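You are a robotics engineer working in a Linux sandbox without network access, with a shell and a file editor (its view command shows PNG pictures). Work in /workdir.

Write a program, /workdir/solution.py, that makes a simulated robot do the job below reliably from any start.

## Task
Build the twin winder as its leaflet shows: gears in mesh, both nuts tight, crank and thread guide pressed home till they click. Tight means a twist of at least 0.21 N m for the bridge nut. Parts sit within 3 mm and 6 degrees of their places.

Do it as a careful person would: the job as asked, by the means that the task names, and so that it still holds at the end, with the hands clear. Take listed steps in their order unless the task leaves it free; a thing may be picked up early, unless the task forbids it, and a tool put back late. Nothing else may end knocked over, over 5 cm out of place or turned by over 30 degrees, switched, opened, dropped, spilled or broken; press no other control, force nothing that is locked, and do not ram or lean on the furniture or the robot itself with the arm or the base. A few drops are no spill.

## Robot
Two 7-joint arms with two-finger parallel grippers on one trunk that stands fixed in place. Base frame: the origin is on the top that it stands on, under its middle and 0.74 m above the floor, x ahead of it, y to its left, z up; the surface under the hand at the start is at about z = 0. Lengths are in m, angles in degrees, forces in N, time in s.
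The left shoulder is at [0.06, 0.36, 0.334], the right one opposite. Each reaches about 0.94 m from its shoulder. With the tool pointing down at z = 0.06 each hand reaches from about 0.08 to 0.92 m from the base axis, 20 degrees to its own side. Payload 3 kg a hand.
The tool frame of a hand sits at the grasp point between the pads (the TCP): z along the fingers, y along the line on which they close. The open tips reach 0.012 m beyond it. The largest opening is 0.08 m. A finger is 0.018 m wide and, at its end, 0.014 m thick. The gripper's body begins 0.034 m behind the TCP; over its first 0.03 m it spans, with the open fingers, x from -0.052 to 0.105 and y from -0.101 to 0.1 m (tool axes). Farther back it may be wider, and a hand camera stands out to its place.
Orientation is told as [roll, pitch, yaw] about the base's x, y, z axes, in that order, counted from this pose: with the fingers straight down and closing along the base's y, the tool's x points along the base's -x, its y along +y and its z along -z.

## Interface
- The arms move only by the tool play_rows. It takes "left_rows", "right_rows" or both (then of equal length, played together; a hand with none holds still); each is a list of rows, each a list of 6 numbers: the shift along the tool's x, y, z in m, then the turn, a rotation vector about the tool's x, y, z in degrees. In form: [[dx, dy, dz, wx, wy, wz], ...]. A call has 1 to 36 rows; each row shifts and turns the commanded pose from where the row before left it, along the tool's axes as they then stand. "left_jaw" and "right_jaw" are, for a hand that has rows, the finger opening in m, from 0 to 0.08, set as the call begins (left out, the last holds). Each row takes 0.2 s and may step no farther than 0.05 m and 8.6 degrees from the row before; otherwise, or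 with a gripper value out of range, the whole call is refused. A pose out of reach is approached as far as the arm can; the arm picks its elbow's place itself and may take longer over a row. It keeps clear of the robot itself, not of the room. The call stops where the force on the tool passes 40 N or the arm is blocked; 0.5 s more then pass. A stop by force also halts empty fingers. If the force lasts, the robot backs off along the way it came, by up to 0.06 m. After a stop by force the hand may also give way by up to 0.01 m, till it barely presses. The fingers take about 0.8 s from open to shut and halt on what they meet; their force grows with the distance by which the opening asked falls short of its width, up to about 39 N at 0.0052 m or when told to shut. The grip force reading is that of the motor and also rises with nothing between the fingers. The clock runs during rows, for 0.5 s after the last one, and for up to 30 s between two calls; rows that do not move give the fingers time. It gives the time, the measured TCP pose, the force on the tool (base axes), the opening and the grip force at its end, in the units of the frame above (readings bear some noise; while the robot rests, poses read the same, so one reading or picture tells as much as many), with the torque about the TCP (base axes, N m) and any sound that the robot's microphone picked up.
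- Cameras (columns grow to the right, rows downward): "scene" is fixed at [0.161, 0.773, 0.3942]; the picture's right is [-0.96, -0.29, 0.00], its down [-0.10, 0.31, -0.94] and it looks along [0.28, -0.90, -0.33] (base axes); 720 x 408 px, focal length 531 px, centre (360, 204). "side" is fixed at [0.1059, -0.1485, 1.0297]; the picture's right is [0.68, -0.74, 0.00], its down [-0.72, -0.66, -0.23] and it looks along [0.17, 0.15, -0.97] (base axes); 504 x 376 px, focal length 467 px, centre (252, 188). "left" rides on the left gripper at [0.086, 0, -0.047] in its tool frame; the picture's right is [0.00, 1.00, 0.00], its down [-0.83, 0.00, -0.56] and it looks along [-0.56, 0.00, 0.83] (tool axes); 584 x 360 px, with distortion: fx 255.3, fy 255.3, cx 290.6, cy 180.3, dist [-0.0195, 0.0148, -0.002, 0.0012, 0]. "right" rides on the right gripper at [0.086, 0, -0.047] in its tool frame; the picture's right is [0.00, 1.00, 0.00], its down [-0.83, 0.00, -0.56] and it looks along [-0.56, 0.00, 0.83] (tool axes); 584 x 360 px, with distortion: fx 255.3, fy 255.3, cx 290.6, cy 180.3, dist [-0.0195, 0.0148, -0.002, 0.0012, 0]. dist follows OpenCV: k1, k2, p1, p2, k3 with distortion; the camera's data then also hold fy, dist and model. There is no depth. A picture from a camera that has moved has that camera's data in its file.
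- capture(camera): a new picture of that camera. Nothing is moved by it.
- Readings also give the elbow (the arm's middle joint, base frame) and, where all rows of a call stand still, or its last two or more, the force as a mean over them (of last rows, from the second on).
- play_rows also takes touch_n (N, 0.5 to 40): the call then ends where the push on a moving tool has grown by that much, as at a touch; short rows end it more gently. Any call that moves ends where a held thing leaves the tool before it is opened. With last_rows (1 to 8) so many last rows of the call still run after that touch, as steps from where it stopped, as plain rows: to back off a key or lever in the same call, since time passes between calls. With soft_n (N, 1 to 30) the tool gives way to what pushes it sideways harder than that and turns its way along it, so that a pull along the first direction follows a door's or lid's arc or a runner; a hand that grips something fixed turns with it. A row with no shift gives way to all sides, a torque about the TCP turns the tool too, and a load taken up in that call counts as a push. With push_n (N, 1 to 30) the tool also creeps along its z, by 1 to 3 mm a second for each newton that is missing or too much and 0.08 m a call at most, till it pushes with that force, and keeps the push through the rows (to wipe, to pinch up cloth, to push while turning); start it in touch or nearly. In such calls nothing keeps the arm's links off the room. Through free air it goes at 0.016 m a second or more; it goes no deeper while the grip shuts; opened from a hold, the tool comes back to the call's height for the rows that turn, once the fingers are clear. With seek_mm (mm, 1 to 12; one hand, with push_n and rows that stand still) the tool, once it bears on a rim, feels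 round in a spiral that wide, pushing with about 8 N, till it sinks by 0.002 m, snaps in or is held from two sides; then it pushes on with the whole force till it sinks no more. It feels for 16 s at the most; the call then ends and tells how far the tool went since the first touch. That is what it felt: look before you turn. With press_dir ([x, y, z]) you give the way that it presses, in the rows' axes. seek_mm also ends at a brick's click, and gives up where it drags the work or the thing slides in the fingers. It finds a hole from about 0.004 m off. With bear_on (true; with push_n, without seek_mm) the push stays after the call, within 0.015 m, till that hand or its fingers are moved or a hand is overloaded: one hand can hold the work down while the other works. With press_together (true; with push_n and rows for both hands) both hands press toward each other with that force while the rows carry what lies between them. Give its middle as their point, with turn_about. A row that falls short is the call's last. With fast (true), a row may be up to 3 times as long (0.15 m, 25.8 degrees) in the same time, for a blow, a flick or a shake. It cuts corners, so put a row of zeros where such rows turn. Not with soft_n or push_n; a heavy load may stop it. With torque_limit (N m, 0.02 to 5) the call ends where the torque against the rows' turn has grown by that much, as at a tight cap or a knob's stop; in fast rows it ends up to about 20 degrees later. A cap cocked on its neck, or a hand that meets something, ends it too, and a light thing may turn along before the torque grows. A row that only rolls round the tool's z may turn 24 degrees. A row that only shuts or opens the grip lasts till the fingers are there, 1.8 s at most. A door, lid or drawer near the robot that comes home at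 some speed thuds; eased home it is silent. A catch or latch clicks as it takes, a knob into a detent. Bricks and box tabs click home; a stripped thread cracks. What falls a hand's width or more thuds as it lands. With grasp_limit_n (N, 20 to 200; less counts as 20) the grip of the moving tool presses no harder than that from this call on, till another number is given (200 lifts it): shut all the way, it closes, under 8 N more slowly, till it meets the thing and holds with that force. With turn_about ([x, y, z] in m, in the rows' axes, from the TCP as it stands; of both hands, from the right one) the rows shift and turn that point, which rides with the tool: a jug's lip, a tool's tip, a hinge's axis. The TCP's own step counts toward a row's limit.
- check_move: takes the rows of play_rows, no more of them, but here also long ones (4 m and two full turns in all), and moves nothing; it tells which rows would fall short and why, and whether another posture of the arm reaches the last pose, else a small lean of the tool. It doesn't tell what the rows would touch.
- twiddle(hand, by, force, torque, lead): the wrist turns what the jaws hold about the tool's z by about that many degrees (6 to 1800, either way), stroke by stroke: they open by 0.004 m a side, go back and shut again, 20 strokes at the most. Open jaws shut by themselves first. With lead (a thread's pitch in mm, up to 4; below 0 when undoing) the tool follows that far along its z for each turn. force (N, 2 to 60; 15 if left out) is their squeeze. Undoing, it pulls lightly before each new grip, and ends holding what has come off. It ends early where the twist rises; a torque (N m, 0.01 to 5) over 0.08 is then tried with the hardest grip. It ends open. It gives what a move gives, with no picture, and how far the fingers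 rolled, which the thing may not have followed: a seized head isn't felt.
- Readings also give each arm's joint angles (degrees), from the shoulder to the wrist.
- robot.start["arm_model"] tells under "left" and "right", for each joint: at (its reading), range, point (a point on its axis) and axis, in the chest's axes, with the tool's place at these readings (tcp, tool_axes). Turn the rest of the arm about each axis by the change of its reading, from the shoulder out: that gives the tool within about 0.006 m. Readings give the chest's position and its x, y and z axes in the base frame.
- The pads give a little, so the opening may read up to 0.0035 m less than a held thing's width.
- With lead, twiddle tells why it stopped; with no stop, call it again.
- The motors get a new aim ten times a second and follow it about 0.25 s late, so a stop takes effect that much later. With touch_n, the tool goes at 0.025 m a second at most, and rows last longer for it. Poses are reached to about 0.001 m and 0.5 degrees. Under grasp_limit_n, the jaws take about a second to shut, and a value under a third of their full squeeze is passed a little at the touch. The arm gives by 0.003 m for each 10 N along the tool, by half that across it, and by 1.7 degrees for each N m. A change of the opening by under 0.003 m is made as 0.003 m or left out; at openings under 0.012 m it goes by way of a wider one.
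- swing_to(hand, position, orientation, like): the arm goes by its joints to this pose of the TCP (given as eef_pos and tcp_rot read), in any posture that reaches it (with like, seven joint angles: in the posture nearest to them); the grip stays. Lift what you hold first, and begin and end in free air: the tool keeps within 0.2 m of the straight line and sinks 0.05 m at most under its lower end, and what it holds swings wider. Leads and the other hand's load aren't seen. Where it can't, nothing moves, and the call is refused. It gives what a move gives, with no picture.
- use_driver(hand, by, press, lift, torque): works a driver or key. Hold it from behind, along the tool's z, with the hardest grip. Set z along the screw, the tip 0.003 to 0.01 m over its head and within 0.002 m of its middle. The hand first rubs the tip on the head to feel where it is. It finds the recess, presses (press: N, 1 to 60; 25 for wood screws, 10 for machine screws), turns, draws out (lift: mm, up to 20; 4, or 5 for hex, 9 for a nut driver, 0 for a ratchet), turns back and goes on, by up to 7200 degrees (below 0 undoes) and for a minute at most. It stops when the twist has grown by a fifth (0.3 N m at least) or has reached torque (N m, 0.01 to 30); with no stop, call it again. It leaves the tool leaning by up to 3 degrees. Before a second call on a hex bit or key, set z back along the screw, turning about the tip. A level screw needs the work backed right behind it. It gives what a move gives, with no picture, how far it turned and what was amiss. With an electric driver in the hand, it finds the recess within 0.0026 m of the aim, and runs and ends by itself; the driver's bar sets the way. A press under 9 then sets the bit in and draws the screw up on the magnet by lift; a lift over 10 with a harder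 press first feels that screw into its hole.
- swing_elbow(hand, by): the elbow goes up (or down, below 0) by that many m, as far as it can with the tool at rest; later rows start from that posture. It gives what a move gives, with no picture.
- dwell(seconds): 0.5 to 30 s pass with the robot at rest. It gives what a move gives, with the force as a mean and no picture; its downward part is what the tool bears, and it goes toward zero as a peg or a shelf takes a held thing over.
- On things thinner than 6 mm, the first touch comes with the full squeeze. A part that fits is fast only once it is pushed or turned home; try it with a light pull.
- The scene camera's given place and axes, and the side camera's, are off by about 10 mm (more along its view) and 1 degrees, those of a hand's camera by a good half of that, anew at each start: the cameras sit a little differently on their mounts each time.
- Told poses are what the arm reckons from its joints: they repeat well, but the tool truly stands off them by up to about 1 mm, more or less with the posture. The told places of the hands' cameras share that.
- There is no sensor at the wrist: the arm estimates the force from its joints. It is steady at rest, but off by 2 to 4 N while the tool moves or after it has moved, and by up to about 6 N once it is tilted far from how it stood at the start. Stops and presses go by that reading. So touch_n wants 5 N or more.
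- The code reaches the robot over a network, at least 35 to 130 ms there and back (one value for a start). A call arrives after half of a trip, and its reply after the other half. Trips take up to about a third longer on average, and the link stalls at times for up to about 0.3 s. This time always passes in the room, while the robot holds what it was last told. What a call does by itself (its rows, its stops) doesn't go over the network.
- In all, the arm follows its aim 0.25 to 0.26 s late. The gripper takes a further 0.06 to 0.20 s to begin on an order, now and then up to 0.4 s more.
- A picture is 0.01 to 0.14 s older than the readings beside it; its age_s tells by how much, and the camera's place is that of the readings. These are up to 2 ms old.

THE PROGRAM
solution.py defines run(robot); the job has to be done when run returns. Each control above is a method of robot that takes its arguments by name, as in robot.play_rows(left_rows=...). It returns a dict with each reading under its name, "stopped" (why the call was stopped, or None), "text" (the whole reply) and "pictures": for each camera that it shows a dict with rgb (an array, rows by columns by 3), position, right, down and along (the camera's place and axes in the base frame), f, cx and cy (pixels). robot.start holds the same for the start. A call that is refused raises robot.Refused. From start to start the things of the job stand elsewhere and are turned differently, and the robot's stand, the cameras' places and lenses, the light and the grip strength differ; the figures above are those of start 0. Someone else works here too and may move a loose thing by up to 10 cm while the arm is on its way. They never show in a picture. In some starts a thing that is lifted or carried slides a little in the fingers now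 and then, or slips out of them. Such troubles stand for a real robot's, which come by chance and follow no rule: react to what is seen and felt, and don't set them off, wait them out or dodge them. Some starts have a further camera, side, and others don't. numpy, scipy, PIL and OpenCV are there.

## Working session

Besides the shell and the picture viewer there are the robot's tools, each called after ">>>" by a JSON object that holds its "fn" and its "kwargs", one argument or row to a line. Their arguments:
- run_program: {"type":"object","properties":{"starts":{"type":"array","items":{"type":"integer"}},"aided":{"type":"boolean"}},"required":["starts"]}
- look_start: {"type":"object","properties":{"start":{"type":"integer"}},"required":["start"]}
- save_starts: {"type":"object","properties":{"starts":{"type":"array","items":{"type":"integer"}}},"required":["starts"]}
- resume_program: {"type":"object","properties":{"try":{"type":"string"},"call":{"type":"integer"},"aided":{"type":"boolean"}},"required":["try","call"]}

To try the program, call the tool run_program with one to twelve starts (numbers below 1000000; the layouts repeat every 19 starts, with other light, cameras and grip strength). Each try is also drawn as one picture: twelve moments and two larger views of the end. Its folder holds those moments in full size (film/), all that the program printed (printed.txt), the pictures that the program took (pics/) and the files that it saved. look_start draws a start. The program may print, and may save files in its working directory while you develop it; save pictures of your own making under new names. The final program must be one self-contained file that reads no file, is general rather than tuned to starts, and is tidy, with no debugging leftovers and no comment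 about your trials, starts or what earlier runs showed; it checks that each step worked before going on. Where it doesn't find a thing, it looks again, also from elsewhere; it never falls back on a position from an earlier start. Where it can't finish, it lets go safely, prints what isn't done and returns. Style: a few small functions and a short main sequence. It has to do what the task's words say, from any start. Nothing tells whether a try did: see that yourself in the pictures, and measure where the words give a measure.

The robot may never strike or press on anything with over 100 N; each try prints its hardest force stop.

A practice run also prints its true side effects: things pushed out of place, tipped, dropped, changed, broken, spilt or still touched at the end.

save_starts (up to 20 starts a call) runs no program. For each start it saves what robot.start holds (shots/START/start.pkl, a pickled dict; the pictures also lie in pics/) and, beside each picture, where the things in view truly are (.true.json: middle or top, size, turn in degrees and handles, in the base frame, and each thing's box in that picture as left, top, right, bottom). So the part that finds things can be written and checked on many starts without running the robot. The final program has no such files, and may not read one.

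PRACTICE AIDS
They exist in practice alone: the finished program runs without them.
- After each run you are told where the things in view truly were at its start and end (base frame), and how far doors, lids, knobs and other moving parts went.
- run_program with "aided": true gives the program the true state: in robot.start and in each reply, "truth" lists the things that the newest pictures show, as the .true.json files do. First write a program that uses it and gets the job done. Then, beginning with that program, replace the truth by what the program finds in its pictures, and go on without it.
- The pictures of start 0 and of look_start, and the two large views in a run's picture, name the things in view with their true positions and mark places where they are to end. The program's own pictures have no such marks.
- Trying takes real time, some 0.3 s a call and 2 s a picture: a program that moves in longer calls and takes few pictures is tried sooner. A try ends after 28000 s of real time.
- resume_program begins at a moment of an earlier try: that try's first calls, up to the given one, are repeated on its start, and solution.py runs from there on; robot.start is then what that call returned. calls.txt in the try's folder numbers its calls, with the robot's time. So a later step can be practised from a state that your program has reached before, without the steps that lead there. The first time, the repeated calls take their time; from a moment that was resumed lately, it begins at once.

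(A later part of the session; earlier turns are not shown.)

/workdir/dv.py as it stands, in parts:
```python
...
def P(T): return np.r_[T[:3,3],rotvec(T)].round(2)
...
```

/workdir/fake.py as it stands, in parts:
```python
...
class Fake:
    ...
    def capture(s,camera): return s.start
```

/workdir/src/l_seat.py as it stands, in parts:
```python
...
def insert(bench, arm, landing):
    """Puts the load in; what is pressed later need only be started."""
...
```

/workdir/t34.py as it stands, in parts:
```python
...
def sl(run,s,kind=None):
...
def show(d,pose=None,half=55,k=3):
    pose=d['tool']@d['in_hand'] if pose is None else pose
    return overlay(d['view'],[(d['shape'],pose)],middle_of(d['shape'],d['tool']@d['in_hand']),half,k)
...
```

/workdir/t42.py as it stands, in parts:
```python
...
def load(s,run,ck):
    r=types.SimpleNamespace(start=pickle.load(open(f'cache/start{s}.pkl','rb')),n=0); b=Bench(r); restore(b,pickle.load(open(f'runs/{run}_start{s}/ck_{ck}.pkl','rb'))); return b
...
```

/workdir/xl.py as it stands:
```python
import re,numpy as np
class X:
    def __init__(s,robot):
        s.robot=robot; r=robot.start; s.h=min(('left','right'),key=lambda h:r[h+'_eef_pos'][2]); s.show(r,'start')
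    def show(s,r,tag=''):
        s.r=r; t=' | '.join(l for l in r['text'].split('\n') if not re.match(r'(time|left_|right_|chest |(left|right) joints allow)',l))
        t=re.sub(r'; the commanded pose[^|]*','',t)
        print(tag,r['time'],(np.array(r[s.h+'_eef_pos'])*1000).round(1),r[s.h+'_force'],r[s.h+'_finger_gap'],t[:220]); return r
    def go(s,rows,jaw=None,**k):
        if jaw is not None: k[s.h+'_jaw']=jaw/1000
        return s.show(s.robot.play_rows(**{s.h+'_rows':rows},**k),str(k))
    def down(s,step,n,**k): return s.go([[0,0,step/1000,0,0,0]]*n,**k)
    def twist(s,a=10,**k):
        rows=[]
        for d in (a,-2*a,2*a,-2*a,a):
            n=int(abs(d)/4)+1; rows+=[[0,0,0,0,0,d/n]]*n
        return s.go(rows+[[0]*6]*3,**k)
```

>>> {"fn": "run_program", "kwargs": {
  "starts": [52,53,54,55,62,63,64,65,66,67,68]
}}

```text
start 52: the program ran to its end; ended at 1314 s after 540 calls; force stops 0; side effects: none; picture: runs/044_start52/film.png
truly, at the start (base frame, m): brass bush middle [0.234, 0.04, 0.018], turned 3.0 degrees; brass bush middle [0.426, 0.12, 0.018], turned 157.0 degrees; brass bush middle [0.424, -0.012, 0.018], turned -104.0 degrees; brass bush middle [0.39, 0.145, 0.018], turned -90.0 degrees; big gear middle [0.236, 0.305, 0.049], turned 91.0 degrees; spindle gear middle [0.178, 0.105, 0.033], turned 52.0 degrees; idler gear middle [0.143, 0.179, 0.015], turned -162.0 degrees; spindle gear middle [0.477, 0.214, 0.042], turned 139.0 degrees; bridge bar middle [0.465, -0.02, 0.023], turned -90.0 degrees; spacer tube middle [0.192, -0.213, 0.025], turned 140.0 degrees; red thread bobbin middle [0.295, -0.25, 0.016], turned -90.0 degrees; red thread reel middle [0.278, -0.371, 0.033], turned -127.0 degrees; spacer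 tube middle [0.295, -0.185, 0.025], turned -90.0 degrees; green thread bobbin middle [0.245, -0.074, 0.016], turned 136.0 degrees; green thread reel middle [0.32, -0.315, 0.033], turned -90.0 degrees; bridge nut middle [0.36, -0.185, 0.016], turned -90.0 degrees
truly, at the end (base frame, m): brass bush middle [0.317, 0.032, 0.024], turned 68.0 degrees; brass bush middle [0.317, -0.01, 0.024], turned 111.0 degrees; brass bush middle [0.317, -0.07, 0.024], turned -84.0 degrees; brass bush middle [0.318, -0.04, 0.024], turned -135.0 degrees; big gear middle [0.317, 0.032, 0.059], turned 170.0 degrees; spindle gear middle [0.317, -0.07, 0.052], turned 87.0 degrees; idler gear middle [0.318, -0.04, 0.044], turned -160.0 degrees; spindle gear middle [0.318, -0.01, 0.052], turned 88.0 degrees; bridge bar middle [0.318, -0.019, 0.061], turned -90.0 degrees; spacer tube middle [0.317, 0.081, 0.041], turned -129.0 degrees; red thread bobbin middle [0.318, -0.01, 0.074], turned 42.0 degrees; red thread reel middle [0.378, -0.01, 0.049], turned 9.0 degrees; spacer tube middle [0.317, -0.12, 0.041], turned -76.0 degrees; green thread bobbin middle [0.317, -0.069, 0.074], turned 91.0 degrees; green thread reel middle [0.378, -0.07, 0.049], turned 106.0 degrees; bridge nut middle [0.317, -0.12, 0.072], turned -106.0 degrees
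The winder is built.

start 53: the program ran to its end; ended at 1381 s after 544 calls; force stops 0; side effects: none; picture: runs/044_start53/film.png
truly, at the start (base frame, m): brass bush middle [0.239, 0.062, 0.018], turned 30.0 degrees; brass bush middle [0.451, 0.147, 0.018], turned 179.0 degrees; brass bush middle [0.28, 0.191, 0.018], turned -79.0 degrees; brass bush middle [0.491, 0.14, 0.018], turned 125.0 degrees; big gear middle [0.263, 0.286, 0.046], turned -80.0 degrees; spindle gear middle [0.246, 0.011, 0.042], turned -132.0 degrees; idler gear middle [0.178, 0.109, 0.025], turned 164.0 degrees; spindle gear middle [0.479, 0.231, 0.042], turned -70.0 degrees; bridge bar middle [0.465, -0.02, 0.023], turned -90.0 degrees; spacer tube middle [0.204, -0.145, 0.025], turned 103.0 degrees; red thread bobbin middle [0.295, -0.25, 0.016], turned -90.0 degrees; red thread reel middle [0.251, -0.4, 0.024], turned 102.0 degrees; spacer tube middle [0.295, -0.185, 0.025], turned -90.0 degrees; green thread bobbin middle [0.149, -0.2, 0.007], turned 155.0 degrees; green thread reel middle [0.283, -0.427, 0.015], turned 3.0 degrees; bridge nut middle [0.348, -0.219, 0.016], turned -85.0 degrees
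truly, at the end (base frame, m): brass bush middle [0.318, 0.032, 0.024], turned 48.0 degrees; brass bush middle [0.318, -0.009, 0.024], turned -102.0 degrees; brass bush middle [0.317, -0.07, 0.024], turned -34.0 degrees; brass bush middle [0.318, -0.04, 0.024], turned -94.0 degrees; big gear middle [0.319, 0.03, 0.059], turned 36.0 degrees; spindle gear middle [0.318, -0.069, 0.052], turned -149.0 degrees; idler gear middle [0.318, -0.04, 0.044], turned -141.0 degrees; spindle gear middle [0.318, -0.01, 0.052], turned 28.0 degrees; bridge bar middle [0.318, -0.021, 0.061], turned -90.0 degrees; spacer tube middle [0.317, 0.081, 0.041], turned 12.0 degrees; red thread bobbin middle [0.318, -0.01, 0.074], turned -120.0 degrees; red thread reel middle [0.377, -0.009, 0.049], turned 28.0 degrees; spacer tube middle [0.317, -0.12, 0.041], turned -75.0 degrees; green thread bobbin middle [0.318, -0.069, 0.074], turned -129.0 degrees; green thread reel middle [0.376, -0.07, 0.049], turned -6.0 degrees; bridge nut middle [0.317, -0.12, 0.072], turned -86.0 degrees
The winder is built.

start 54: the program ran to its end; ended at 1508 s after 578 calls; force stops 0; side effects: none; picture: runs/044_start54/film.png
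truly, at the start (base frame, m): brass bush middle [0.205, 0.062, 0.018], turned 127.0 degrees; brass bush middle [0.328, 0.096, 0.018], turned -95.0 degrees; brass bush middle [0.438, 0.104, 0.018], turned 124.0 degrees; brass bush middle [0.37, 0.094, 0.018], turned 167.0 degrees; big gear middle [0.144, 0.233, 0.049], turned 134.0 degrees; spindle gear middle [0.198, -0.066, 0.042], turned 54.0 degrees; idler gear middle [0.107, 0.023, 0.025], turned -171.0 degrees; spindle gear middle [0.423, 0.182, 0.042], turned -116.0 degrees; bridge bar middle [0.415, -0.07, 0.023], turned -90.0 degrees; spacer tube middle [0.142, -0.246, 0.025], turned 20.0 degrees; red thread bobbin middle [0.245, -0.3, 0.016], turned -90.0 degrees; red thread reel middle [0.282, -0.427, 0.033], turned 58.0 degrees; spacer tube middle [0.286, -0.227, 0.025], turned 138.0 degrees; green thread bobbin middle [0.192, -0.194, 0.016], turned -118.0 degrees; green thread reel middle [0.222, -0.462, 0.015], turned 2.0 degrees; bridge nut middle [0.334, -0.234, 0.016], turned -143.0 degrees
truly, at the end (base frame, m): brass bush middle [0.267, -0.06, 0.024], turned 132.0 degrees; brass bush middle [0.268, -0.12, 0.024], turned 3.0 degrees; brass bush middle [0.268, -0.018, 0.024], turned 58.0 degrees; brass bush middle [0.268, -0.09, 0.024], turned 169.0 degrees; big gear middle [0.268, -0.019, 0.059], turned -138.0 degrees; spindle gear middle [0.268, -0.119, 0.052], turned -30.0 degrees; idler gear middle [0.268, -0.09, 0.044], turned -161.0 degrees; spindle gear middle [0.267, -0.06, 0.052], turned -81.0 degrees; bridge bar middle [0.268, -0.07, 0.061], turned -90.0 degrees; spacer tube middle [0.268, 0.031, 0.041], turned -27.0 degrees; red thread bobbin middle [0.266, -0.06, 0.074], turned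 41.0 degrees; red thread reel middle [0.328, -0.06, 0.049], turned -75.0 degrees; spacer tube middle [0.268, -0.17, 0.041], turned 138.0 degrees; green thread bobbin middle [0.268, -0.119, 0.074], turned -40.0 degrees; green thread reel middle [0.327, -0.119, 0.049], turned -30.0 degrees; bridge nut middle [0.268, 0.031, 0.072], turned -118.0 degrees
The winder is built.

start 55: the program ran to its end; ended at 1421 s after 541 calls; force stops 0; side effects: none; picture: runs/044_start55/film.png
truly, at the start (base frame, m): brass bush middle [0.256, 0.32, 0.018], turned 167.0 degrees; brass bush middle [0.305, 0.224, 0.018], turned -94.0 degrees; brass bush middle [0.396, 0.211, 0.018], turned -108.0 degrees; brass bush middle [0.36, -0.132, 0.018], turned 179.0 degrees; big gear middle [0.315, 0.343, 0.049], turned -87.0 degrees; spindle gear middle [0.103, 0.18, 0.033], turned 52.0 degrees; idler gear middle [0.167, 0.048, 0.034], turned 2.0 degrees; spindle gear middle [0.455, 0.284, 0.033], turned -5.0 degrees; bridge bar middle [0.415, 0.03, 0.023], turned -90.0 degrees; spacer tube middle [0.131, -0.135, 0.016], turned 165.0 degrees; red thread bobbin middle [0.245, -0.2, 0.016], turned -90.0 degrees; red thread reel middle [0.2, -0.265, 0.033], turned -90.0 degrees; spacer tube middle [0.33, -0.186, 0.025], turned 173.0 degrees; green thread bobbin middle [0.088, -0.224, 0.007], turned -42.0 degrees; green thread reel middle [0.204, -0.372, 0.015], turned 7.0 degrees; bridge nut middle [0.241, -0.144, 0.016], turned -98.0 degrees
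truly, at the end (base frame, m): brass bush middle [0.267, 0.082, 0.024], turned 138.0 degrees; brass bush middle [0.268, 0.04, 0.024], turned -109.0 degrees; brass bush middle [0.267, -0.02, 0.024], turned -125.0 degrees; brass bush middle [0.268, 0.01, 0.024], turned -71.0 degrees; big gear middle [0.267, 0.081, 0.059], turned 37.0 degrees; spindle gear middle [0.267, -0.021, 0.052], turned 90.0 degrees; idler gear middle [0.268, 0.01, 0.044], turned -21.0 degrees; spindle gear middle [0.268, 0.04, 0.052], turned -59.0 degrees; bridge bar middle [0.268, 0.03, 0.061], turned -90.0 degrees; spacer tube middle [0.267, -0.069, 0.041], turned -149.0 degrees; red thread bobbin middle [0.268, 0.04, 0.074], turned -15.0 degrees; red thread reel middle [0.327, 0.041, 0.049], turned -165.0 degrees; spacer tube middle [0.268, 0.131, 0.041], turned -156.0 degrees; green thread bobbin middle [0.267, -0.021, 0.074], turned -175.0 degrees; green thread reel middle [0.327, -0.02, 0.049], turned 30.0 degrees; bridge nut middle [0.267, 0.13, 0.072], turned -101.0 degrees
Setback: the bush is not where it was.
The winder is built.

start 62: the program ran to its end; ended at 1928 s after 809 calls; force stops 0; side effects: none; picture: runs/044_start62/film.png
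truly, at the start (base frame, m): brass bush middle [0.348, 0.17, 0.018], turned -98.0 degrees; brass bush middle [0.329, 0.058, 0.018], turned -80.0 degrees; brass bush middle [0.287, 0.074, 0.018], turned 170.0 degrees; brass bush middle [0.248, 0.101, 0.018], turned -12.0 degrees; big gear middle [0.18, -0.101, 0.049], turned 5.0 degrees; spindle gear middle [0.202, 0.176, 0.042], turned 155.0 degrees; idler gear middle [0.097, -0.093, 0.025], turned 25.0 degrees; spindle gear middle [0.448, 0.159, 0.042], turned -77.0 degrees; bridge bar middle [0.415, -0.12, 0.023], turned -90.0 degrees; spacer tube middle [0.164, -0.452, 0.025], turned -6.0 degrees; red thread bobbin middle [0.245, -0.35, 0.016], turned -90.0 degrees; red thread reel middle [0.213, -0.42, 0.033], turned 151.0 degrees; spacer tube middle [0.335, -0.332, 0.025], turned -106.0 degrees; green thread bobbin middle [0.055, -0.221, 0.007], turned 27.0 degrees; green thread reel middle [0.268, -0.516, 0.015], turned 172.0 degrees; bridge nut middle [0.256, -0.3, 0.016], turned 130.0 degrees
truly, at the end (base frame, m): brass bush middle [0.268, -0.17, 0.024], turned -97.0 degrees; brass bush middle [0.268, -0.068, 0.024], turned -114.0 degrees; brass bush middle [0.268, -0.11, 0.024], turned -21.0 degrees; brass bush middle [0.268, -0.14, 0.024], turned 9.0 degrees; big gear middle [0.268, -0.068, 0.059], turned -3.0 degrees; spindle gear middle [0.268, -0.17, 0.052], turned 156.0 degrees; idler gear middle [0.268, -0.139, 0.044], turned 173.0 degrees; spindle gear middle [0.269, -0.11, 0.052], turned -140.0 degrees; bridge bar middle [0.268, -0.119, 0.061], turned -90.0 degrees; spacer tube middle [0.268, -0.22, 0.041], turned 55.0 degrees; red thread bobbin middle [0.269, -0.11, 0.074], turned 31.0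 degrees; red thread reel middle [0.328, -0.11, 0.049], turned 77.0 degrees; spacer tube middle [0.268, -0.02, 0.041], turned 134.0 degrees; green thread bobbin middle [0.268, -0.17, 0.074], turned -103.0 degrees; green thread reel middle [0.328, -0.169, 0.049], turned 76.0 degrees; bridge nut middle [0.268, -0.02, 0.072], turned -159.0 degrees
Setback: the nut has slipped.
Setback: the crank is not where it was.
The winder is built.

start 63: the program ran to its end; ended at 1330 s after 526 calls; force stops 0; side effects: none; picture: runs/044_start63/film.png
truly, at the start (base frame, m): brass bush middle [0.092, 0.12, 0.009], turned 70.0 degrees; brass bush middle [0.438, 0.155, 0.018], turned -18.0 degrees; brass bush middle [0.424, 0.091, 0.018], turned 113.0 degrees; brass bush middle [0.479, 0.14, 0.018], turned 63.0 degrees; big gear middle [0.246, 0.184, 0.046], turned 28.0 degrees; spindle gear middle [0.17, 0.239, 0.033], turned 21.0 degrees; idler gear middle [0.247, 0.3, 0.034], turned -177.0 degrees; spindle gear middle [0.531, 0.232, 0.01], turned 107.0 degrees; bridge bar middle [0.465, -0.02, 0.023], turned -90.0 degrees; spacer tube middle [0.24, -0.065, 0.025], turned 109.0 degrees; red thread bobbin middle [0.295, -0.25, 0.016], turned -90.0 degrees; red thread reel middle [0.31, -0.413, 0.015], turned 177.0 degrees; spacer tube middle [0.295, -0.185, 0.025], turned -90.0 degrees; green thread bobbin middle [0.139, -0.202, 0.007], turned 4.0 degrees; green thread reel middle [0.32, -0.315, 0.033], turned -90.0 degrees; bridge nut middle [0.36, -0.185, 0.016], turned -90.0 degrees
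truly, at the end (base frame, m): brass bush middle [0.318, 0.033, 0.024], turned 81.0 degrees; brass bush middle [0.317, -0.069, 0.024], turned -143.0 degrees; brass bush middle [0.318, -0.039, 0.024], turned 172.0 degrees; big gear middle [0.318, 0.031, 0.059], turned -12.0 degrees; spindle gear middle [0.317, -0.069, 0.052], turned 90.0 degrees; idler gear middle [0.318, -0.039, 0.044], turned 157.0 degrees; spindle gear middle [0.318, -0.011, 0.052], turned 152.0 degrees; bridge bar middle [0.317, -0.02, 0.061], turned -90.0 degrees; spacer tube middle [0.317, 0.081, 0.041], turned 155.0 degrees; red thread bobbin middle [0.318, -0.011, 0.074], turned 164.0 degrees; red thread reel middle [0.377, -0.01, 0.049], turned 136.0 degrees; spacer tube middle [0.317, -0.12, 0.041], turned 0.0 degrees; green thread bobbin middle [0.317, -0.069, 0.074], turned 81.0 degrees; green thread reel middle [0.378, -0.07, 0.049], turned -105.0 degrees; bridge nut middle [0.318, -0.119, 0.072], turned -61.0 degrees; bridge nut middle [0.317, 0.081, 0.072], turned -121.0 degrees
The winder is built.

start 64: the program ran to its end; ended at 1440 s after 564 calls; force stops 0; side effects: none; picture: runs/044_start64/film.png
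truly, at the start (base frame, m): brass bush middle [0.197, 0.108, 0.018], turned 95.0 degrees; brass bush middle [0.29, 0.195, 0.018], turned -90.0 degrees; brass bush middle [0.424, 0.122, 0.018], turned 170.0 degrees; brass bush middle [0.398, 0.247, 0.018], turned 91.0 degrees; big gear middle [0.144, 0.228, 0.04], turned -2.0 degrees; spindle gear middle [0.227, 0.323, 0.042], turned 161.0 degrees; idler gear middle [0.392, 0.329, 0.034], turned 80.0 degrees; spindle gear middle [0.45, 0.35, 0.042], turned -154.0 degrees; bridge bar middle [0.465, 0.03, 0.023], turned -90.0 degrees; spacer tube middle [0.166, -0.241, 0.009], turned 87.0 degrees; red thread bobbin middle [0.295, -0.2, 0.016], turned -90.0 degrees; red thread reel middle [0.271, -0.311, 0.033], turned 71.0 degrees; spacer tube middle [0.28, -0.162, 0.025], turned -80.0 degrees; green thread bobbin middle [0.124, -0.088, 0.007], turned -85.0 degrees; green thread reel middle [0.32, -0.265, 0.033], turned -90.0 degrees; bridge nut middle [0.36, -0.135, 0.016], turned -90.0 degrees
truly, at the end (base frame, m): brass bush middle [0.317, 0.011, 0.024], turned 126.0 degrees; brass bush middle [0.318, 0.041, 0.024], turned -97.0 degrees; brass bush middle [0.318, 0.083, 0.024], turned 50.0 degrees; brass bush middle [0.318, -0.02, 0.024], turned 46.0 degrees; big gear middle [0.318, 0.082, 0.059], turned -72.0 degrees; spindle gear middle [0.318, -0.019, 0.052], turned -119.0 degrees; idler gear middle [0.317, 0.011, 0.044], turned -160.0 degrees; spindle gear middle [0.318, 0.041, 0.052], turned 119.0 degrees; bridge bar middle [0.317, 0.031, 0.061], turned -90.0 degrees; spacer tube middle [0.318, -0.07, 0.041], turned 120.0 degrees; red thread bobbin middle [0.317, 0.041, 0.074], turned 15.0 degrees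; red thread reel middle [0.378, 0.04, 0.049], turned 176.0 degrees; spacer tube middle [0.318, 0.13, 0.041], turned -64.0 degrees; green thread bobbin middle [0.318, -0.019, 0.074], turned 139.0 degrees; green thread reel middle [0.378, -0.02, 0.049], turned 1.0 degrees; bridge nut middle [0.318, -0.07, 0.072], turned -47.0 degrees
Setback: the nut is not where it was.
The winder is built.

start 65: the program ran to its end; ended at 1373 s after 538 calls; force stops 0; side effects: none; picture: runs/044_start65/film.png
truly, at the start (base frame, m): brass bush middle [0.381, 0.3, 0.018], turned 66.0 degrees; brass bush middle [0.351, 0.131, 0.018], turned -86.0 degrees; brass bush middle [0.428, 0.164, 0.018], turned -124.0 degrees; brass bush middle [0.344, 0.164, 0.018], turned 50.0 degrees; big gear middle [0.184, 0.244, 0.04], turned -80.0 degrees; spindle gear middle [0.304, 0.316, 0.042], turned -28.0 degrees; idler gear middle [0.176, 0.004, 0.025], turned 127.0 degrees; spindle gear middle [0.472, 0.245, 0.042], turned -24.0 degrees; bridge bar middle [0.465, -0.02, 0.023], turned -90.0 degrees; spacer tube middle [0.093, -0.118, 0.016], turned 143.0 degrees; red thread bobbin middle [0.295, -0.25, 0.016], turned -90.0 degrees; red thread reel middle [0.275, -0.31, 0.033], turned -114.0 degrees; spacer tube middle [0.275, -0.192, 0.025], turned 154.0 degrees; green thread bobbin middle [0.123, -0.07, 0.007], turned 99.0 degrees; green thread reel middle [0.269, -0.377, 0.033], turned -107.0 degrees; bridge nut middle [0.36, -0.185, 0.016], turned -90.0 degrees
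truly, at the end (base frame, m): brass bush middle [0.317, 0.032, 0.024], turned -88.0 degrees; brass bush middle [0.318, -0.039, 0.024], turned -82.0 degrees; brass bush middle [0.317, -0.009, 0.024], turned -106.0 degrees; brass bush middle [0.318, -0.07, 0.024], turned 2.0 degrees; big gear middle [0.318, 0.032, 0.059], turned 12.0 degrees; spindle gear middle [0.317, -0.07, 0.052], turned 91.0 degrees; idler gear middle [0.318, -0.04, 0.044], turned 40.0 degrees; spindle gear middle [0.318, -0.009, 0.052], turned -31.0 degrees; bridge bar middle [0.317, -0.019, 0.061], turned -90.0 degrees; spacer tube middle [0.317, 0.081, 0.041], turned 142.0 degrees; red thread bobbin middle [0.318, -0.009, 0.074], turned -135.0 degrees; red thread reel middle [0.377, -0.01, 0.049], turned -159.0 degrees; spacer tube middle [0.317, -0.119, 0.041], turned -85.0 degrees; green thread bobbin middle [0.318, -0.07, 0.074], turned -80.0 degrees; green thread reel middle [0.378, -0.07, 0.049], turned -2.0 degrees; bridge nut middle [0.317, 0.08, 0.072], turned -151.0 degrees
Setback: the nut has slipped.
The winder is built.

start 66: the program ran to its end; ended at 1390 s after 548 calls; force stops 0; side effects: none; picture: runs/044_start66/film.png
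truly, at the start (base frame, m): brass bush middle [0.085, 0.133, 0.009], turned -119.0 degrees; brass bush middle [0.386, 0.155, 0.018], turned 95.0 degrees; brass bush middle [0.328, 0.182, 0.018], turned -116.0 degrees; brass bush middle [0.448, 0.172, 0.018], turned -84.0 degrees; big gear middle [0.144, 0.125, 0.04], turned -1.0 degrees; spindle gear middle [0.42, 0.306, 0.042], turned 60.0 degrees; idler gear middle [0.326, 0.291, 0.034], turned -176.0 degrees; spindle gear middle [0.489, 0.235, 0.042], turned 173.0 degrees; bridge bar middle [0.465, -0.02, 0.023], turned -90.0 degrees; spacer tube middle [0.162, -0.163, 0.016], turned -129.0 degrees; red thread bobbin middle [0.295, -0.25, 0.016], turned -90.0 degrees; red thread reel middle [0.296, -0.367, 0.033], turned 36.0 degrees; spacer tube middle [0.319, -0.193, 0.025], turned 147.0 degrees; green thread bobbin middle [0.192, -0.28, 0.016], turned -155.0 degrees; green thread reel middle [0.32, -0.315, 0.033], turned -90.0 degrees; bridge nut middle [0.377, -0.187, 0.016], turned 3.0 degrees
truly, at the end (base frame, m): brass bush middle [0.318, 0.033, 0.024], turned -86.0 degrees; brass bush middle [0.318, -0.04, 0.024], turned 128.0 degrees; brass bush middle [0.317, -0.01, 0.024], turned -116.0 degrees; brass bush middle [0.317, -0.069, 0.024], turned -20.0 degrees; big gear middle [0.318, 0.031, 0.059], turned -77.0 degrees; spindle gear middle [0.317, -0.07, 0.052], turned 149.0 degrees; idler gear middle [0.317, -0.04, 0.044], turned -119.0 degrees; spindle gear middle [0.317, -0.01, 0.052], turned 153.0 degrees; bridge bar middle [0.318, -0.02, 0.061], turned -90.0 degrees; spacer tube middle [0.317, 0.081, 0.041], turned -143.0 degrees; red thread bobbin middle [0.317, -0.011, 0.074], turned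 168.0 degrees; red thread reel middle [0.376, -0.01, 0.049], turned -39.0 degrees; spacer tube middle [0.318, -0.119, 0.041], turned 72.0 degrees; green thread bobbin middle [0.317, -0.07, 0.074], turned 113.0 degrees; green thread reel middle [0.376, -0.07, 0.049], turned 135.0 degrees; bridge nut middle [0.317, 0.08, 0.072], turned -103.0 degrees
Setback: the big gear has slipped.
Setback: the nut has slipped.
The winder is built.

start 67: the program ran to its end; ended at 1525 s after 804 calls; force stops 1, the hardest at 65 N; side effects: none; picture: runs/044_start67/film.png
truly, at the start (base frame, m): brass bush middle [0.153, 0.236, 0.009], turned 2.0 degrees; brass bush middle [0.34, 0.159, 0.018], turned 60.0 degrees; brass bush middle [0.487, 0.173, 0.018], turned -147.0 degrees; brass bush middle [0.425, 0.084, 0.018], turned 77.0 degrees; big gear middle [0.3, 0.29, 0.046], turned 53.0 degrees; spindle gear middle [0.178, 0.285, 0.033], turned 94.0 degrees; idler gear middle [0.152, 0.127, 0.025], turned -81.0 degrees; spindle gear middle [0.441, 0.278, 0.042], turned 151.0 degrees; bridge bar middle [0.465, -0.02, 0.023], turned -90.0 degrees; spacer tube middle [0.216, -0.066, 0.025], turned 129.0 degrees; red thread bobbin middle [0.295, -0.25, 0.016], turned -90.0 degrees; red thread reel middle [0.312, -0.402, 0.024], turned 174.0 degrees; spacer tube middle [0.277, -0.199, 0.025], turned -123.0 degrees; green thread bobbin middle [0.159, -0.251, 0.007], turned 21.0 degrees; green thread reel middle [0.333, -0.323, 0.033], turned 14.0 degrees; bridge nut middle [0.379, -0.234, 0.016], turned -105.0 degrees
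truly, at the end (base frame, m): brass bush middle [0.319, -0.07, 0.024], turned 86.0 degrees; brass bush middle [0.318, -0.011, 0.024], turned 67.0 degrees; brass bush middle [0.318, 0.031, 0.024], turned -116.0 degrees; brass bush middle [0.318, -0.04, 0.024], turned -45.0 degrees; big gear middle [0.318, 0.031, 0.059], turned 151.0 degrees; spindle gear middle [0.317, -0.011, 0.052], turned -171.0 degrees; idler gear middle [0.297, -0.037, 0.046], turned -73.0 degrees; spindle gear middle [0.319, -0.071, 0.052], turned 36.0 degrees; bridge bar middle [0.256, -0.316, 0.025], turned -148.0 degrees; spacer tube middle [0.318, 0.079, 0.041], turned 39.0 degrees; red thread bobbin middle [0.335, 0.294, 0.016], turned 135.0 degrees; red thread reel middle [0.285, -0.212, 0.033], turned -148.0 degrees; spacer tube middle [0.318, -0.121, 0.041], turned -109.0 degrees; green thread bobbin middle [0.159, -0.251, 0.007], turned 21.0 degrees; green thread reel middle [0.336, 0.159, 0.033], turned 12.0 degrees; bridge nut middle [0.379, -0.234, 0.016], turned -105.0 degrees
Setback: the big gear is not where it was.
Setback: the big gear is not where it was.
Setback: the bar does not go in.
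Setback: the bar did not get down to the mat.
Setback: the bar did not get down to the mat.
Setback: the bar did not get down to the mat.
Setback: the bar is not to be seen.
Setback: no hand gets round the bar.
Setback: no hand gets round the bar.
Setback: no hand gets round the bar.
Stopped: the bar could not be fitted.

start 68: the program ran to its end; ended at 1775 s after 716 calls; force stops 1, the hardest at 55 N; side effects: none; picture: runs/044_start68/film.png
truly, at the start (base frame, m): brass bush middle [0.124, 0.221, 0.008], turned 90.0 degrees; brass bush middle [0.296, 0.098, 0.018], turned -127.0 degrees; brass bush middle [0.373, 0.057, 0.018], turned 120.0 degrees; brass bush middle [0.341, 0.134, 0.018], turned -126.0 degrees; big gear middle [0.121, 0.128, 0.04], turned 57.0 degrees; spindle gear middle [0.376, 0.232, 0.042], turned 132.0 degrees; idler gear middle [0.24, 0.227, 0.03], turned -132.0 degrees; spindle gear middle [0.427, 0.165, 0.042], turned -50.0 degrees; bridge bar middle [0.415, -0.07, 0.023], turned -90.0 degrees; spacer tube middle [0.084, -0.158, 0.016], turned 110.0 degrees; red thread bobbin middle [0.245, -0.3, 0.016], turned -90.0 degrees; red thread reel middle [0.271, -0.47, 0.015], turned 175.0 degrees; spacer tube middle [0.222, -0.249, 0.025], turned -67.0 degrees; green thread bobbin middle [0.042, -0.12, 0.007], turned -165.0 degrees; green thread reel middle [0.215, -0.388, 0.033], turned -10.0 degrees; bridge nut middle [0.303, -0.277, 0.016], turned 2.0 degrees
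truly, at the end (base frame, m): brass bush middle [0.268, -0.017, 0.024], turned 62.0 degrees; big gear middle [0.268, -0.018, 0.059], turned 35.0 degrees; spindle gear middle [0.267, -0.12, 0.052], turned 89.0 degrees; idler gear middle [0.267, -0.09, 0.044], turned 0.0 degrees; spindle gear middle [0.268, -0.06, 0.052], turned -31.0 degrees; bridge bar middle [0.268, -0.069, 0.061], turned -90.0 degrees; spacer tube middle [0.268, 0.031, 0.041], turned 155.0 degrees; red thread bobbin middle [0.268, -0.06, 0.074], turned 30.0 degrees; red thread reel middle [0.328, -0.059, 0.049], turned -179.0 degrees; spacer tube middle [0.267, -0.169, 0.041], turned 24.0 degrees; green thread bobbin middle [0.267, -0.12, 0.074], turned 15.0 degrees; green thread reel middle [0.328, -0.12, 0.049], turned 99.0 degrees; bridge nut middle [0.267, 0.031, 0.072], turned -20.0 degrees; bridge nut middle [0.268, -0.169, 0.072], turned 105.0 degrees; crank middle [0.268, -0.034, 0.103], turned -89.0 degrees; thread guide middle [0.327, 0.006, 0.042], turned -53.0 degrees
Setback: the fingers did not get round the bush.
Setback: the crank has slipped.
Setback: the crank has slipped.
The winder is built.
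```

```bash
cd /workdir; ./mk; awk '/CHECKPOINT/{n++} n>=5' runs/044_start67/log.txt | grep -E "^plan|SETBACK|CHECK|height|seated|  hand|heard|limit|locate|found|on mate" | cut -c1-150 | head -44; grep -E "passed its limit" runs/044_start6[78]/log.txt | cut -c1-220
```

```text
1671 lines; over 120 columns: 0
== CHECKPOINT 170 spindle gear
plan idler gear [152. 126.  -0.] 0 seat 0 2.1 right slant 7 7 at [ 0.  0. 39.] 29 [  7  18  68 134 -16  42  77]
  locate 0.78 [-0.09 -0.12 -0.  ] [ 0.   -0.   -0.02]
  hand [-1.04  0.89 -0.    0.02 -0.12 -0.26] 0.57
  height 6.9
  height 6.9
  height 7.2
  height 7.0
  height 6.6
  height 6.1
  height 6.1
  height 5.8
  height 5.9
  height 5.8
  hand [-0.27 -0.22 -0.   -0.04 -0.09  0.36] 0.55
  height 6.5
  height 5.6
  height 5.9
  height 5.6
  height 5.5
  height 5.1
  height 5.0
  height 4.5
  height 4.4
  height 4.3
  hand [-0.56  0.17 -0.   -0.05  0.03  0.98] 0.57
  height 12.7
  hand [ 0.72 -0.14 -0.   -0.08  0.03  0.79] 0.6
  height 12.8
  hand [-0.22  0.1  -0.   -0.04  0.17  0.22] 0.58
  height 12.5
  hand [-0.82 -0.13 -0.   -0.07  0.06  0.81] 0.48
  height 12.3
  height 11.9
  height 11.9
  height 11.9
  height 11.7
  height 11.8
  hand [-0.02  0.11 -0.   -0.02  0.14  0.45] 0.51
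  height 17.8
  hand [-1.03 -0.18 -0.    0.02 -0.18 -0.08] 0.34
  height 11.2
  height 8.8
  height 8.6
runs/044_start67/log.txt:    #95 t191.4 w479 play_ r {'touch_n': 19} [317.8 -70.   45.1] F [0.8, -0.2, 0.3] gap 0.0 | STOP 13: the force on the tool passed its limit at 65 N (the readings are from after the stop)
runs/044_start68/log.txt:    #488 t1316.1 w2575 play_ l {'touch_n': 31} [329.1   4.   81.5] F [-0.3, 0.4, 1.0] gap 4.4 heard: snap | | STOP 21: the force on the tool passed its limit at 55 N (the readings are from after 
```

```bash
cd /workdir && awk '/CHECKPOINT/{n++} n>=5' runs/044_start67/log.txt | grep -E "^plan|SETBACK|CHECK|height|seated|  hand|heard|limit|found|on mate" | sed -n '44,120p' | cut -c1-110 | sed 's/  height //' | tr '\n' ';' | sed 's/; *hand/\n hand/g; s/;==/\n==/g; s/;plan/\nplan/g' | head -24; echo; awk '/CHECKPOINT/{n++} n>=4' runs/044_start67/log.txt | grep -v -E "capture|swing|posture|free|want" | sed -n '1,42p' | sed -E 's/ t[0-9.]+ w[0-9]+ play_//' | cut -c1-120; ls runs/044_start67/m1[5-9]*.jpg runs/044_start67/m2[0-9]*.jpg | xargs -n1 basename | tr '\n' ' '
```

```text
8.7;8.5;8.6
 hand [ 0.23  0.16 -0.   -0.02  0.17  0.56] 0.46;9.2;9.3;10.8;8.9;8.7;8.7;8.8;3.4
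 hand [-0.03 -0.01 -0.   -0.   -0.02  0.09] 0.41;8.6;8.5;0.1;  seated 0.4 0.5
== CHECKPOINT 273 idler gear
plan spindle gear [178. 284.  -0.] 0 seat 0 3.6 right slant 22 22 at [ 1. -1. 39.] 29 [ 30  36  47 110  -7  37
 hand [ 2.04  0.14  3.11  0.03 -0.02 -0.46] 0.71;0.1;  seated 0.63 1.0
== CHECKPOINT 290 spindle gear
plan big gear [300. 272.  10.] 25 seat 0 2.4 right slant 18 7 at [-0. -0. 52.] 22 [ 45  63  51  57 -44  94   2;SETBACK the big gear is not where it was;on mate 0.14 [-0.14 -0.53  3.02] 4;found big gear [299.4  271.55  10.19 -18.09  21.94  90.17] 0.7534195449588589
plan big gear [299. 272.  10.] 25 seat 0 2.4 right slant 10 14 at [-1.  0. 52.] 22 [  58   44   16   75  -14  ;SETBACK the big gear is not where it was;on mate 0.14 [ 0.14 -0.09  3.  ] 4;found big gear [299.53 271.41  10.24 -18.63  21.87  90.03] 0.7612661934237028
plan big gear [300. 271.  10.] 25 seat 0 4.4 right slant 21 7 at [-0. -0. 52.] 22 [ 49  66  49  46 -40 100 -46
 hand [ 0.3   0.09 -0.   -0.1  -0.3   0.73] 0.63;0.6;  seated 0.73 0.0
== CHECKPOINT 347 big gear
plan spacer [217. -67.   9.] 0 seat 0 1.7 left slant 0 0 at [-0.  0. 30.] 32 [ 69   0   0 145   0  34  31]
 hand [-0.54  0.2   0.    0.   -0.38 -0.01] 0.59;-0.3
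== CHECKPOINT 369 spacer
plan spacer [ 278. -200.    9.] 0 seat 0 0.7 left slant 0 0 at [-0.  0. 30.] 32 [ 68  20   0 115   0  43   8]
 hand [-0.58 -0.21  0.    0.01 -0.72  0.  ] 0.34;-0.1
== CHECKPOINT 388 spacer
plan bar [466. -21.  19.] 0 seat 0 5.0 left slant 12 12 at [ -1. -20.  13.] 46 [ 55  12  -8 130 -15  28 -30]
 hand [ 0.37  1.11 -0.02 -0.07  0.05 -0.24] 0.71;9.1;9.1;9.0;8.7;8.9;8.9
 hand [ 0.14  0.1  -0.02 -0.07 -0.06  0.04] 0.75;11.2;10.8;10.8;10.0;10.1;10.0
 hand [-0.32 -0.24 -0.02 -0.06  1.26  0.1 ] 0.75;11.1;10.0;9.6;9.3;9.3;9.4
 hand [ 0.57  0.51 -0.01 -0.04 -2.75 -0.39] 0.73;9.1;9.0;9.0;8.9;9.1;8.9
 hand [ 0.4  -0.37 -0.01 -0.04  4.68  0.49] 0.76;20.6;16.4;10.9;
== CHECKPOINT 155 bush
plan spindle gear [442. 278.   9.] 0 seat 0 1.6 right slant 0 0 at [ 0. -0. 39.] 29 [ 46  46  17  74 -14  61 -88]
    #158 r {'right_jaw': 0.029} [441.6 279.8  85.2] F [-0.3, -1.2, 1.3] gap 29.2 
  locate 0.75 [-0.67 -0.84 -0.02] [-0.    0.   -2.07]
    #160 r {'touch_n': 9} [440.7 278.5  47. ] F [-0.7, -1.3, 0.4] gap 29.2 
    #161 r {'right_jaw': 0.0} [441.7 278.6  47.2] F [-0.7, -1.5, 0.9] gap 14.8 
    #162 r  [441.4 278.4 174.1] F [-1.9, -0.4, 0.0] gap 14.8 
    #164 r  [318.4 -70.4  83.1] F [0.1, -1.5, 0.2] gap 14.8 
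  hand [-1.16 -1.02 -0.   -0.09  0.1   0.04] 0.61
  plate [-0.   -0.22 -0.13]
    #166 r  [317.3 -70.5  76.5] F [-0.1, -0.9, -0.7] gap 14.8 
    #167 r {'touch_n': 6} [317.6 -70.1  57.4] F [-0.7, -1.8, 0.4] gap 14.8 | STOP 11: touch
  height 0.1
    #168 r {'right_jaw': 0.022} [317.6 -70.1  57.3] F [-0.5, -1.7, 0.4] gap 22.0 
    #169 r  [316.3 -70.9 174.1] F [-0.8, -0.7, -0.2] gap 22.0 
  seated 0.73 0.5
== CHECKPOINT 170 spindle gear
plan idler gear [152. 126.  -0.] 0 seat 0 2.1 right slant 7 7 at [ 0.  0. 39.] 29 [  7  18  68 134 -16  42  77]
    #175 r {'right_jaw': 0.029} [157.4 128.8  74.9] F [-1.0, -1.5, 0.7] gap 28.8 
  locate 0.78 [-0.09 -0.12 -0.  ] [ 0.   -0.   -0.02]
    #177 r {'touch_n': 9} [153.  128.   37.8] F [-1.9, -1.6, 0.7] gap 28.8 
    #178 r {'right_jaw': 0.0} [152.9 128.   37.8] F [-2.0, -1.6, 0.8] gap 14.8 
    #179 r  [152.3 127.2 173.4] F [-0.6, -1.4, 0.6] gap 14.8 
    #182 r  [318.7 -38.1  83.2] F [-0.7, -0.5, 0.9] gap 14.8 
  hand [-1.04  0.89 -0.    0.02 -0.12 -0.26] 0.57
  plate [-0.16 -0.39 -0.13]
    #184 r  [318.5 -39.   76.1] F [-1.2, -0.2, 0.4] gap 14.8 
    #185 r {'touch_n': 6} [318.3 -39.7  64.1] F [-0.7, -0.3, 1.2] gap 14.8 | STOP 8: touch
  height 6.9
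    #186 r  [318.3 -40.7  65.8] F [0.1, -0.2, 0.3] gap 14.8 
    #187 r {'touch_n': 6} [318.6 -39.7  64.1] F [0.0, -0.2, 0.9] gap 14.8 | STOP 3: touch
  height 6.9
    #188 r  [317.9 -40.7  66.4] F [-0.7, -0.8, -0.2] gap 14.8 
    #189 r {'touch_n': 6} [318.1 -40.5  64.4] F [-0.4, -0.5, 0.3] gap 14.8 | STOP 3: touch
  height 7.2
    #190 r  [317.5 -40.1  66.2] F [-0.8, -0.5, -1.5] gap 14.8 
    #191 r {'touch_n': 6} [317.8 -39.7  64.2] F [-0.2, 0.5, -0.3] gap 14.8 | STOP 3: touch
  height 7.0
    #192 r  [318.  -40.6  65.9] F [-0.4, 0.3, -0.2] gap 14.8 
    #193 r {'touch_n': 6} [318.4 -39.9  63.8] F [0.3, 0.4, 0.7] gap 14.8 | STOP 3: touch
  height 6.6
    #194 r {'push_n': 7} [318.3 -39.   63.3] F [1.8, 1.5, 6.0] gap 14.8 
m159.jpg m165.jpg m176.jpg m183.jpg m200.jpg m217.jpg m221.jpg m225.jpg m229.jpg m238.jpg m242.jpg m251.jpg m264.jpg m278.jpg m285.jpg m295.jpg 
```

```bash
cd /workdir && cat > t50.py <<'EOF'
from t34 import *
A=sl('044',67,'idler'); print([d['n'] for d in A])
ims=[show(d,half=60,k=2) for d in A[:2]+A[2:10:2]]
cv2.imwrite('v/a.png',np.hstack(ims)[...,::-1])
EOF
python3 t50.py; python3 - <<'EOF'
import pickle,sys
sys.path.insert(0,'/workdir')
from harness import *
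for ck in (155,170):
    s=pickle.load(open(f'/workdir/runs/044_start67/ck_{ck}.pkl','rb'))
    for p in s['parts'][4:8]: print(ck,p['kind'],P(p['pose']),round(p.get('score',0),2))
EOF
```

```text
[183, 200, 217, 221, 225, 229, 238, 242, 251, 264]
155 spindle gear [442.08 278.09   8.88   0.     0.     3.26] 0.67
155 idler gear [152.29 126.41  -0.31   0.     0.    -1.63] 0.75
155 spindle gear [178.5  284.44  -0.13   0.     0.     4.07] 0.63
155 big gear [299.58 271.72  10.07 -19.85  19.48  78.19] 0.63
170 spindle gear [ 318.64  -70.66   19.      0.      0.   -120.25] 0.67
170 idler gear [152.29 126.41  -0.31   0.     0.    -1.63] 0.75
170 spindle gear [178.5  284.44  -0.13   0.     0.     4.07] 0.63
170 big gear [299.58 271.72  10.07 -19.85  19.48  78.19] 0.63
```

View /workdir/v/a.png

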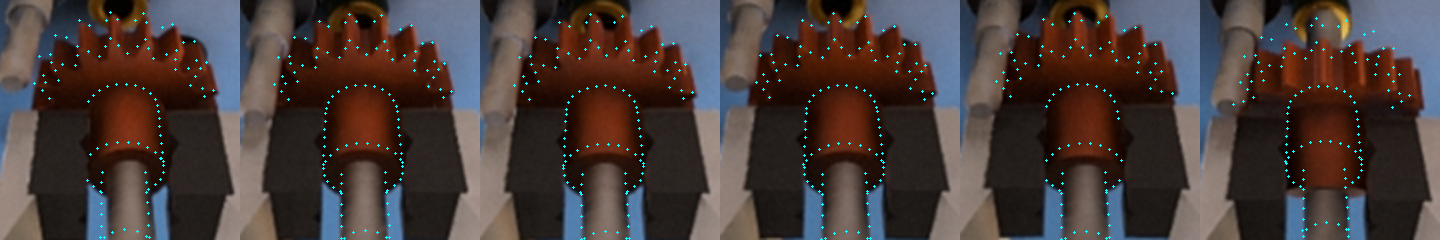

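```bash
cd /workdir && cat > solution.py <<'EOF'
import sys,cv2
sys.path.insert(0,'/workdir')
from xl import *
def tr(r):
    t=r.get('truth'); t=t['things'] if isinstance(t,dict) else t
    print([(x['name'][:7],x['centre'],x['yaw']) for x in t if abs(x['centre'][0]-.318)<.02 and -.08<x['centre'][1]<-.03])
def run(robot):
    x=X(robot); print(robot.start['right_tcp_rot'],robot.start['right_wrist_torque'])
    r=robot.capture(camera='right'); tr(r); a=r['pictures']['right']['rgb']
    b=robot.capture(camera='scene')['pictures']['scene']['rgb']
    cv2.imwrite('/workdir/v/a.png',np.hstack([cv2.resize(a[40:300,130:400],None,fx=2,fy=2,interpolation=cv2.INTER_CUBIC),cv2.resize(b[170:300,270:410],None,fx=4,fy=4,interpolation=cv2.INTER_CUBIC)])[...,::-1])
    r=x.down(1,3); print(r['right_wrist_torque']); tr(robot.capture(camera='right'))
    r=x.down(-1,6); tr(robot.capture(camera='right'))
EOF
```

```text
(no output)
```

>>> {"fn": "resume_program", "kwargs": {
  "try": "044_start67",
  "call": 185,
  "aided": true
}}

```text
start 67: the program ran to its end; ended at 358 s after 6 calls; force stops 1, the hardest at 65 N; side effects: tw idler is still touched; picture: runs/045_start67/film.png
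truly, at the start (base frame, m): brass bush middle [0.153, 0.236, 0.009], turned 2.0 degrees; brass bush middle [0.34, 0.159, 0.018], turned 60.0 degrees; brass bush middle [0.487, 0.173, 0.018], turned -147.0 degrees; brass bush middle [0.425, 0.084, 0.018], turned 77.0 degrees; big gear middle [0.3, 0.29, 0.046], turned 53.0 degrees; spindle gear middle [0.178, 0.285, 0.033], turned 94.0 degrees; idler gear middle [0.152, 0.127, 0.025], turned -81.0 degrees; spindle gear middle [0.441, 0.278, 0.042], turned 151.0 degrees; bridge bar middle [0.465, -0.02, 0.023], turned -90.0 degrees; spacer tube middle [0.216, -0.066, 0.025], turned 129.0 degrees; red thread bobbin middle [0.295, -0.25, 0.016], turned -90.0 degrees; red thread reel middle [0.312, -0.402, 0.024], turned 174.0 degrees; spacer tube middle [0.277, -0.199, 0.025], turned -123.0 degrees; green thread bobbin middle [0.159, -0.251, 0.007], turned 21.0 degrees; green thread reel middle [0.333, -0.323, 0.033], turned 14.0 degrees; bridge nut middle [0.379, -0.234, 0.016], turned -105.0 degrees
truly, at the end (base frame, m): brass bush middle [0.318, -0.07, 0.024], turned 86.0 degrees; brass bush middle [0.318, -0.01, 0.024], turned 67.0 degrees; brass bush middle [0.318, 0.032, 0.024], turned -116.0 degrees; brass bush middle [0.317, -0.041, 0.024], turned -45.0 degrees; big gear middle [0.3, 0.29, 0.046], turned 53.0 degrees; spindle gear middle [0.178, 0.285, 0.033], turned 94.0 degrees; idler gear middle [0.317, -0.041, 0.054], turned -40.0 degrees; spindle gear middle [0.318, -0.07, 0.052], turned 30.0 degrees; bridge bar middle [0.465, -0.02, 0.023], turned -90.0 degrees; spacer tube middle [0.216, -0.066, 0.025], turned 129.0 degrees; red thread bobbin middle [0.295, -0.25, 0.016], turned -90.0 degrees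; red thread reel middle [0.312, -0.402, 0.024], turned 174.0 degrees; spacer tube middle [0.277, -0.199, 0.025], turned -124.0 degrees; green thread bobbin middle [0.159, -0.251, 0.007], turned 21.0 degrees; green thread reel middle [0.333, -0.323, 0.033], turned 14.0 degrees; bridge nut middle [0.379, -0.234, 0.016], turned -105.0 degrees
start 354.7 [318.3 -39.8  64.2] [-0.7, -0.3, 1.2] 0.0148 stops so far: 1, the hardest at 65 N | stopped in row 8 (right hand): the force on the tool changed by as much as was asked
[0.3, 7.8, 52.2] [0.27, -0.31, -0.01]
[('brass b', [0.318, -0.07, 0.024], 86.0), ('brass b', [0.318, -0.041, 0.024], -42.0), ('idler g', [0.318, -0.041, 0.052], -40.0), ('spindle', [0.318, -0.069, 0.052], 30.0)]
{} 356.0 [318.2 -39.9  64. ] [-0.9, 1.5, 8.1] 0.0148 stops so far: 1, the hardest at 65 N
[0.24, -0.25, -0.04]
[('brass b', [0.318, -0.07, 0.024], 86.0), ('brass b', [0.318, -0.041, 0.024], -43.0), ('idler g', [0.318, -0.041, 0.051], -40.0), ('spindle', [0.318, -0.069, 0.052], 30.0)]
{} 357.9 [317.8 -39.6  66.9] [-0.1, -0.6, -0.3] 0.0148 stops so far: 1, the hardest at 65 N
[('brass b', [0.318, -0.07, 0.024], 86.0), ('brass b', [0.317, -0.041, 0.024], -45.0), ('idler g', [0.317, -0.041, 0.054], -40.0), ('spindle', [0.318, -0.07, 0.052], 30.0)]
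```

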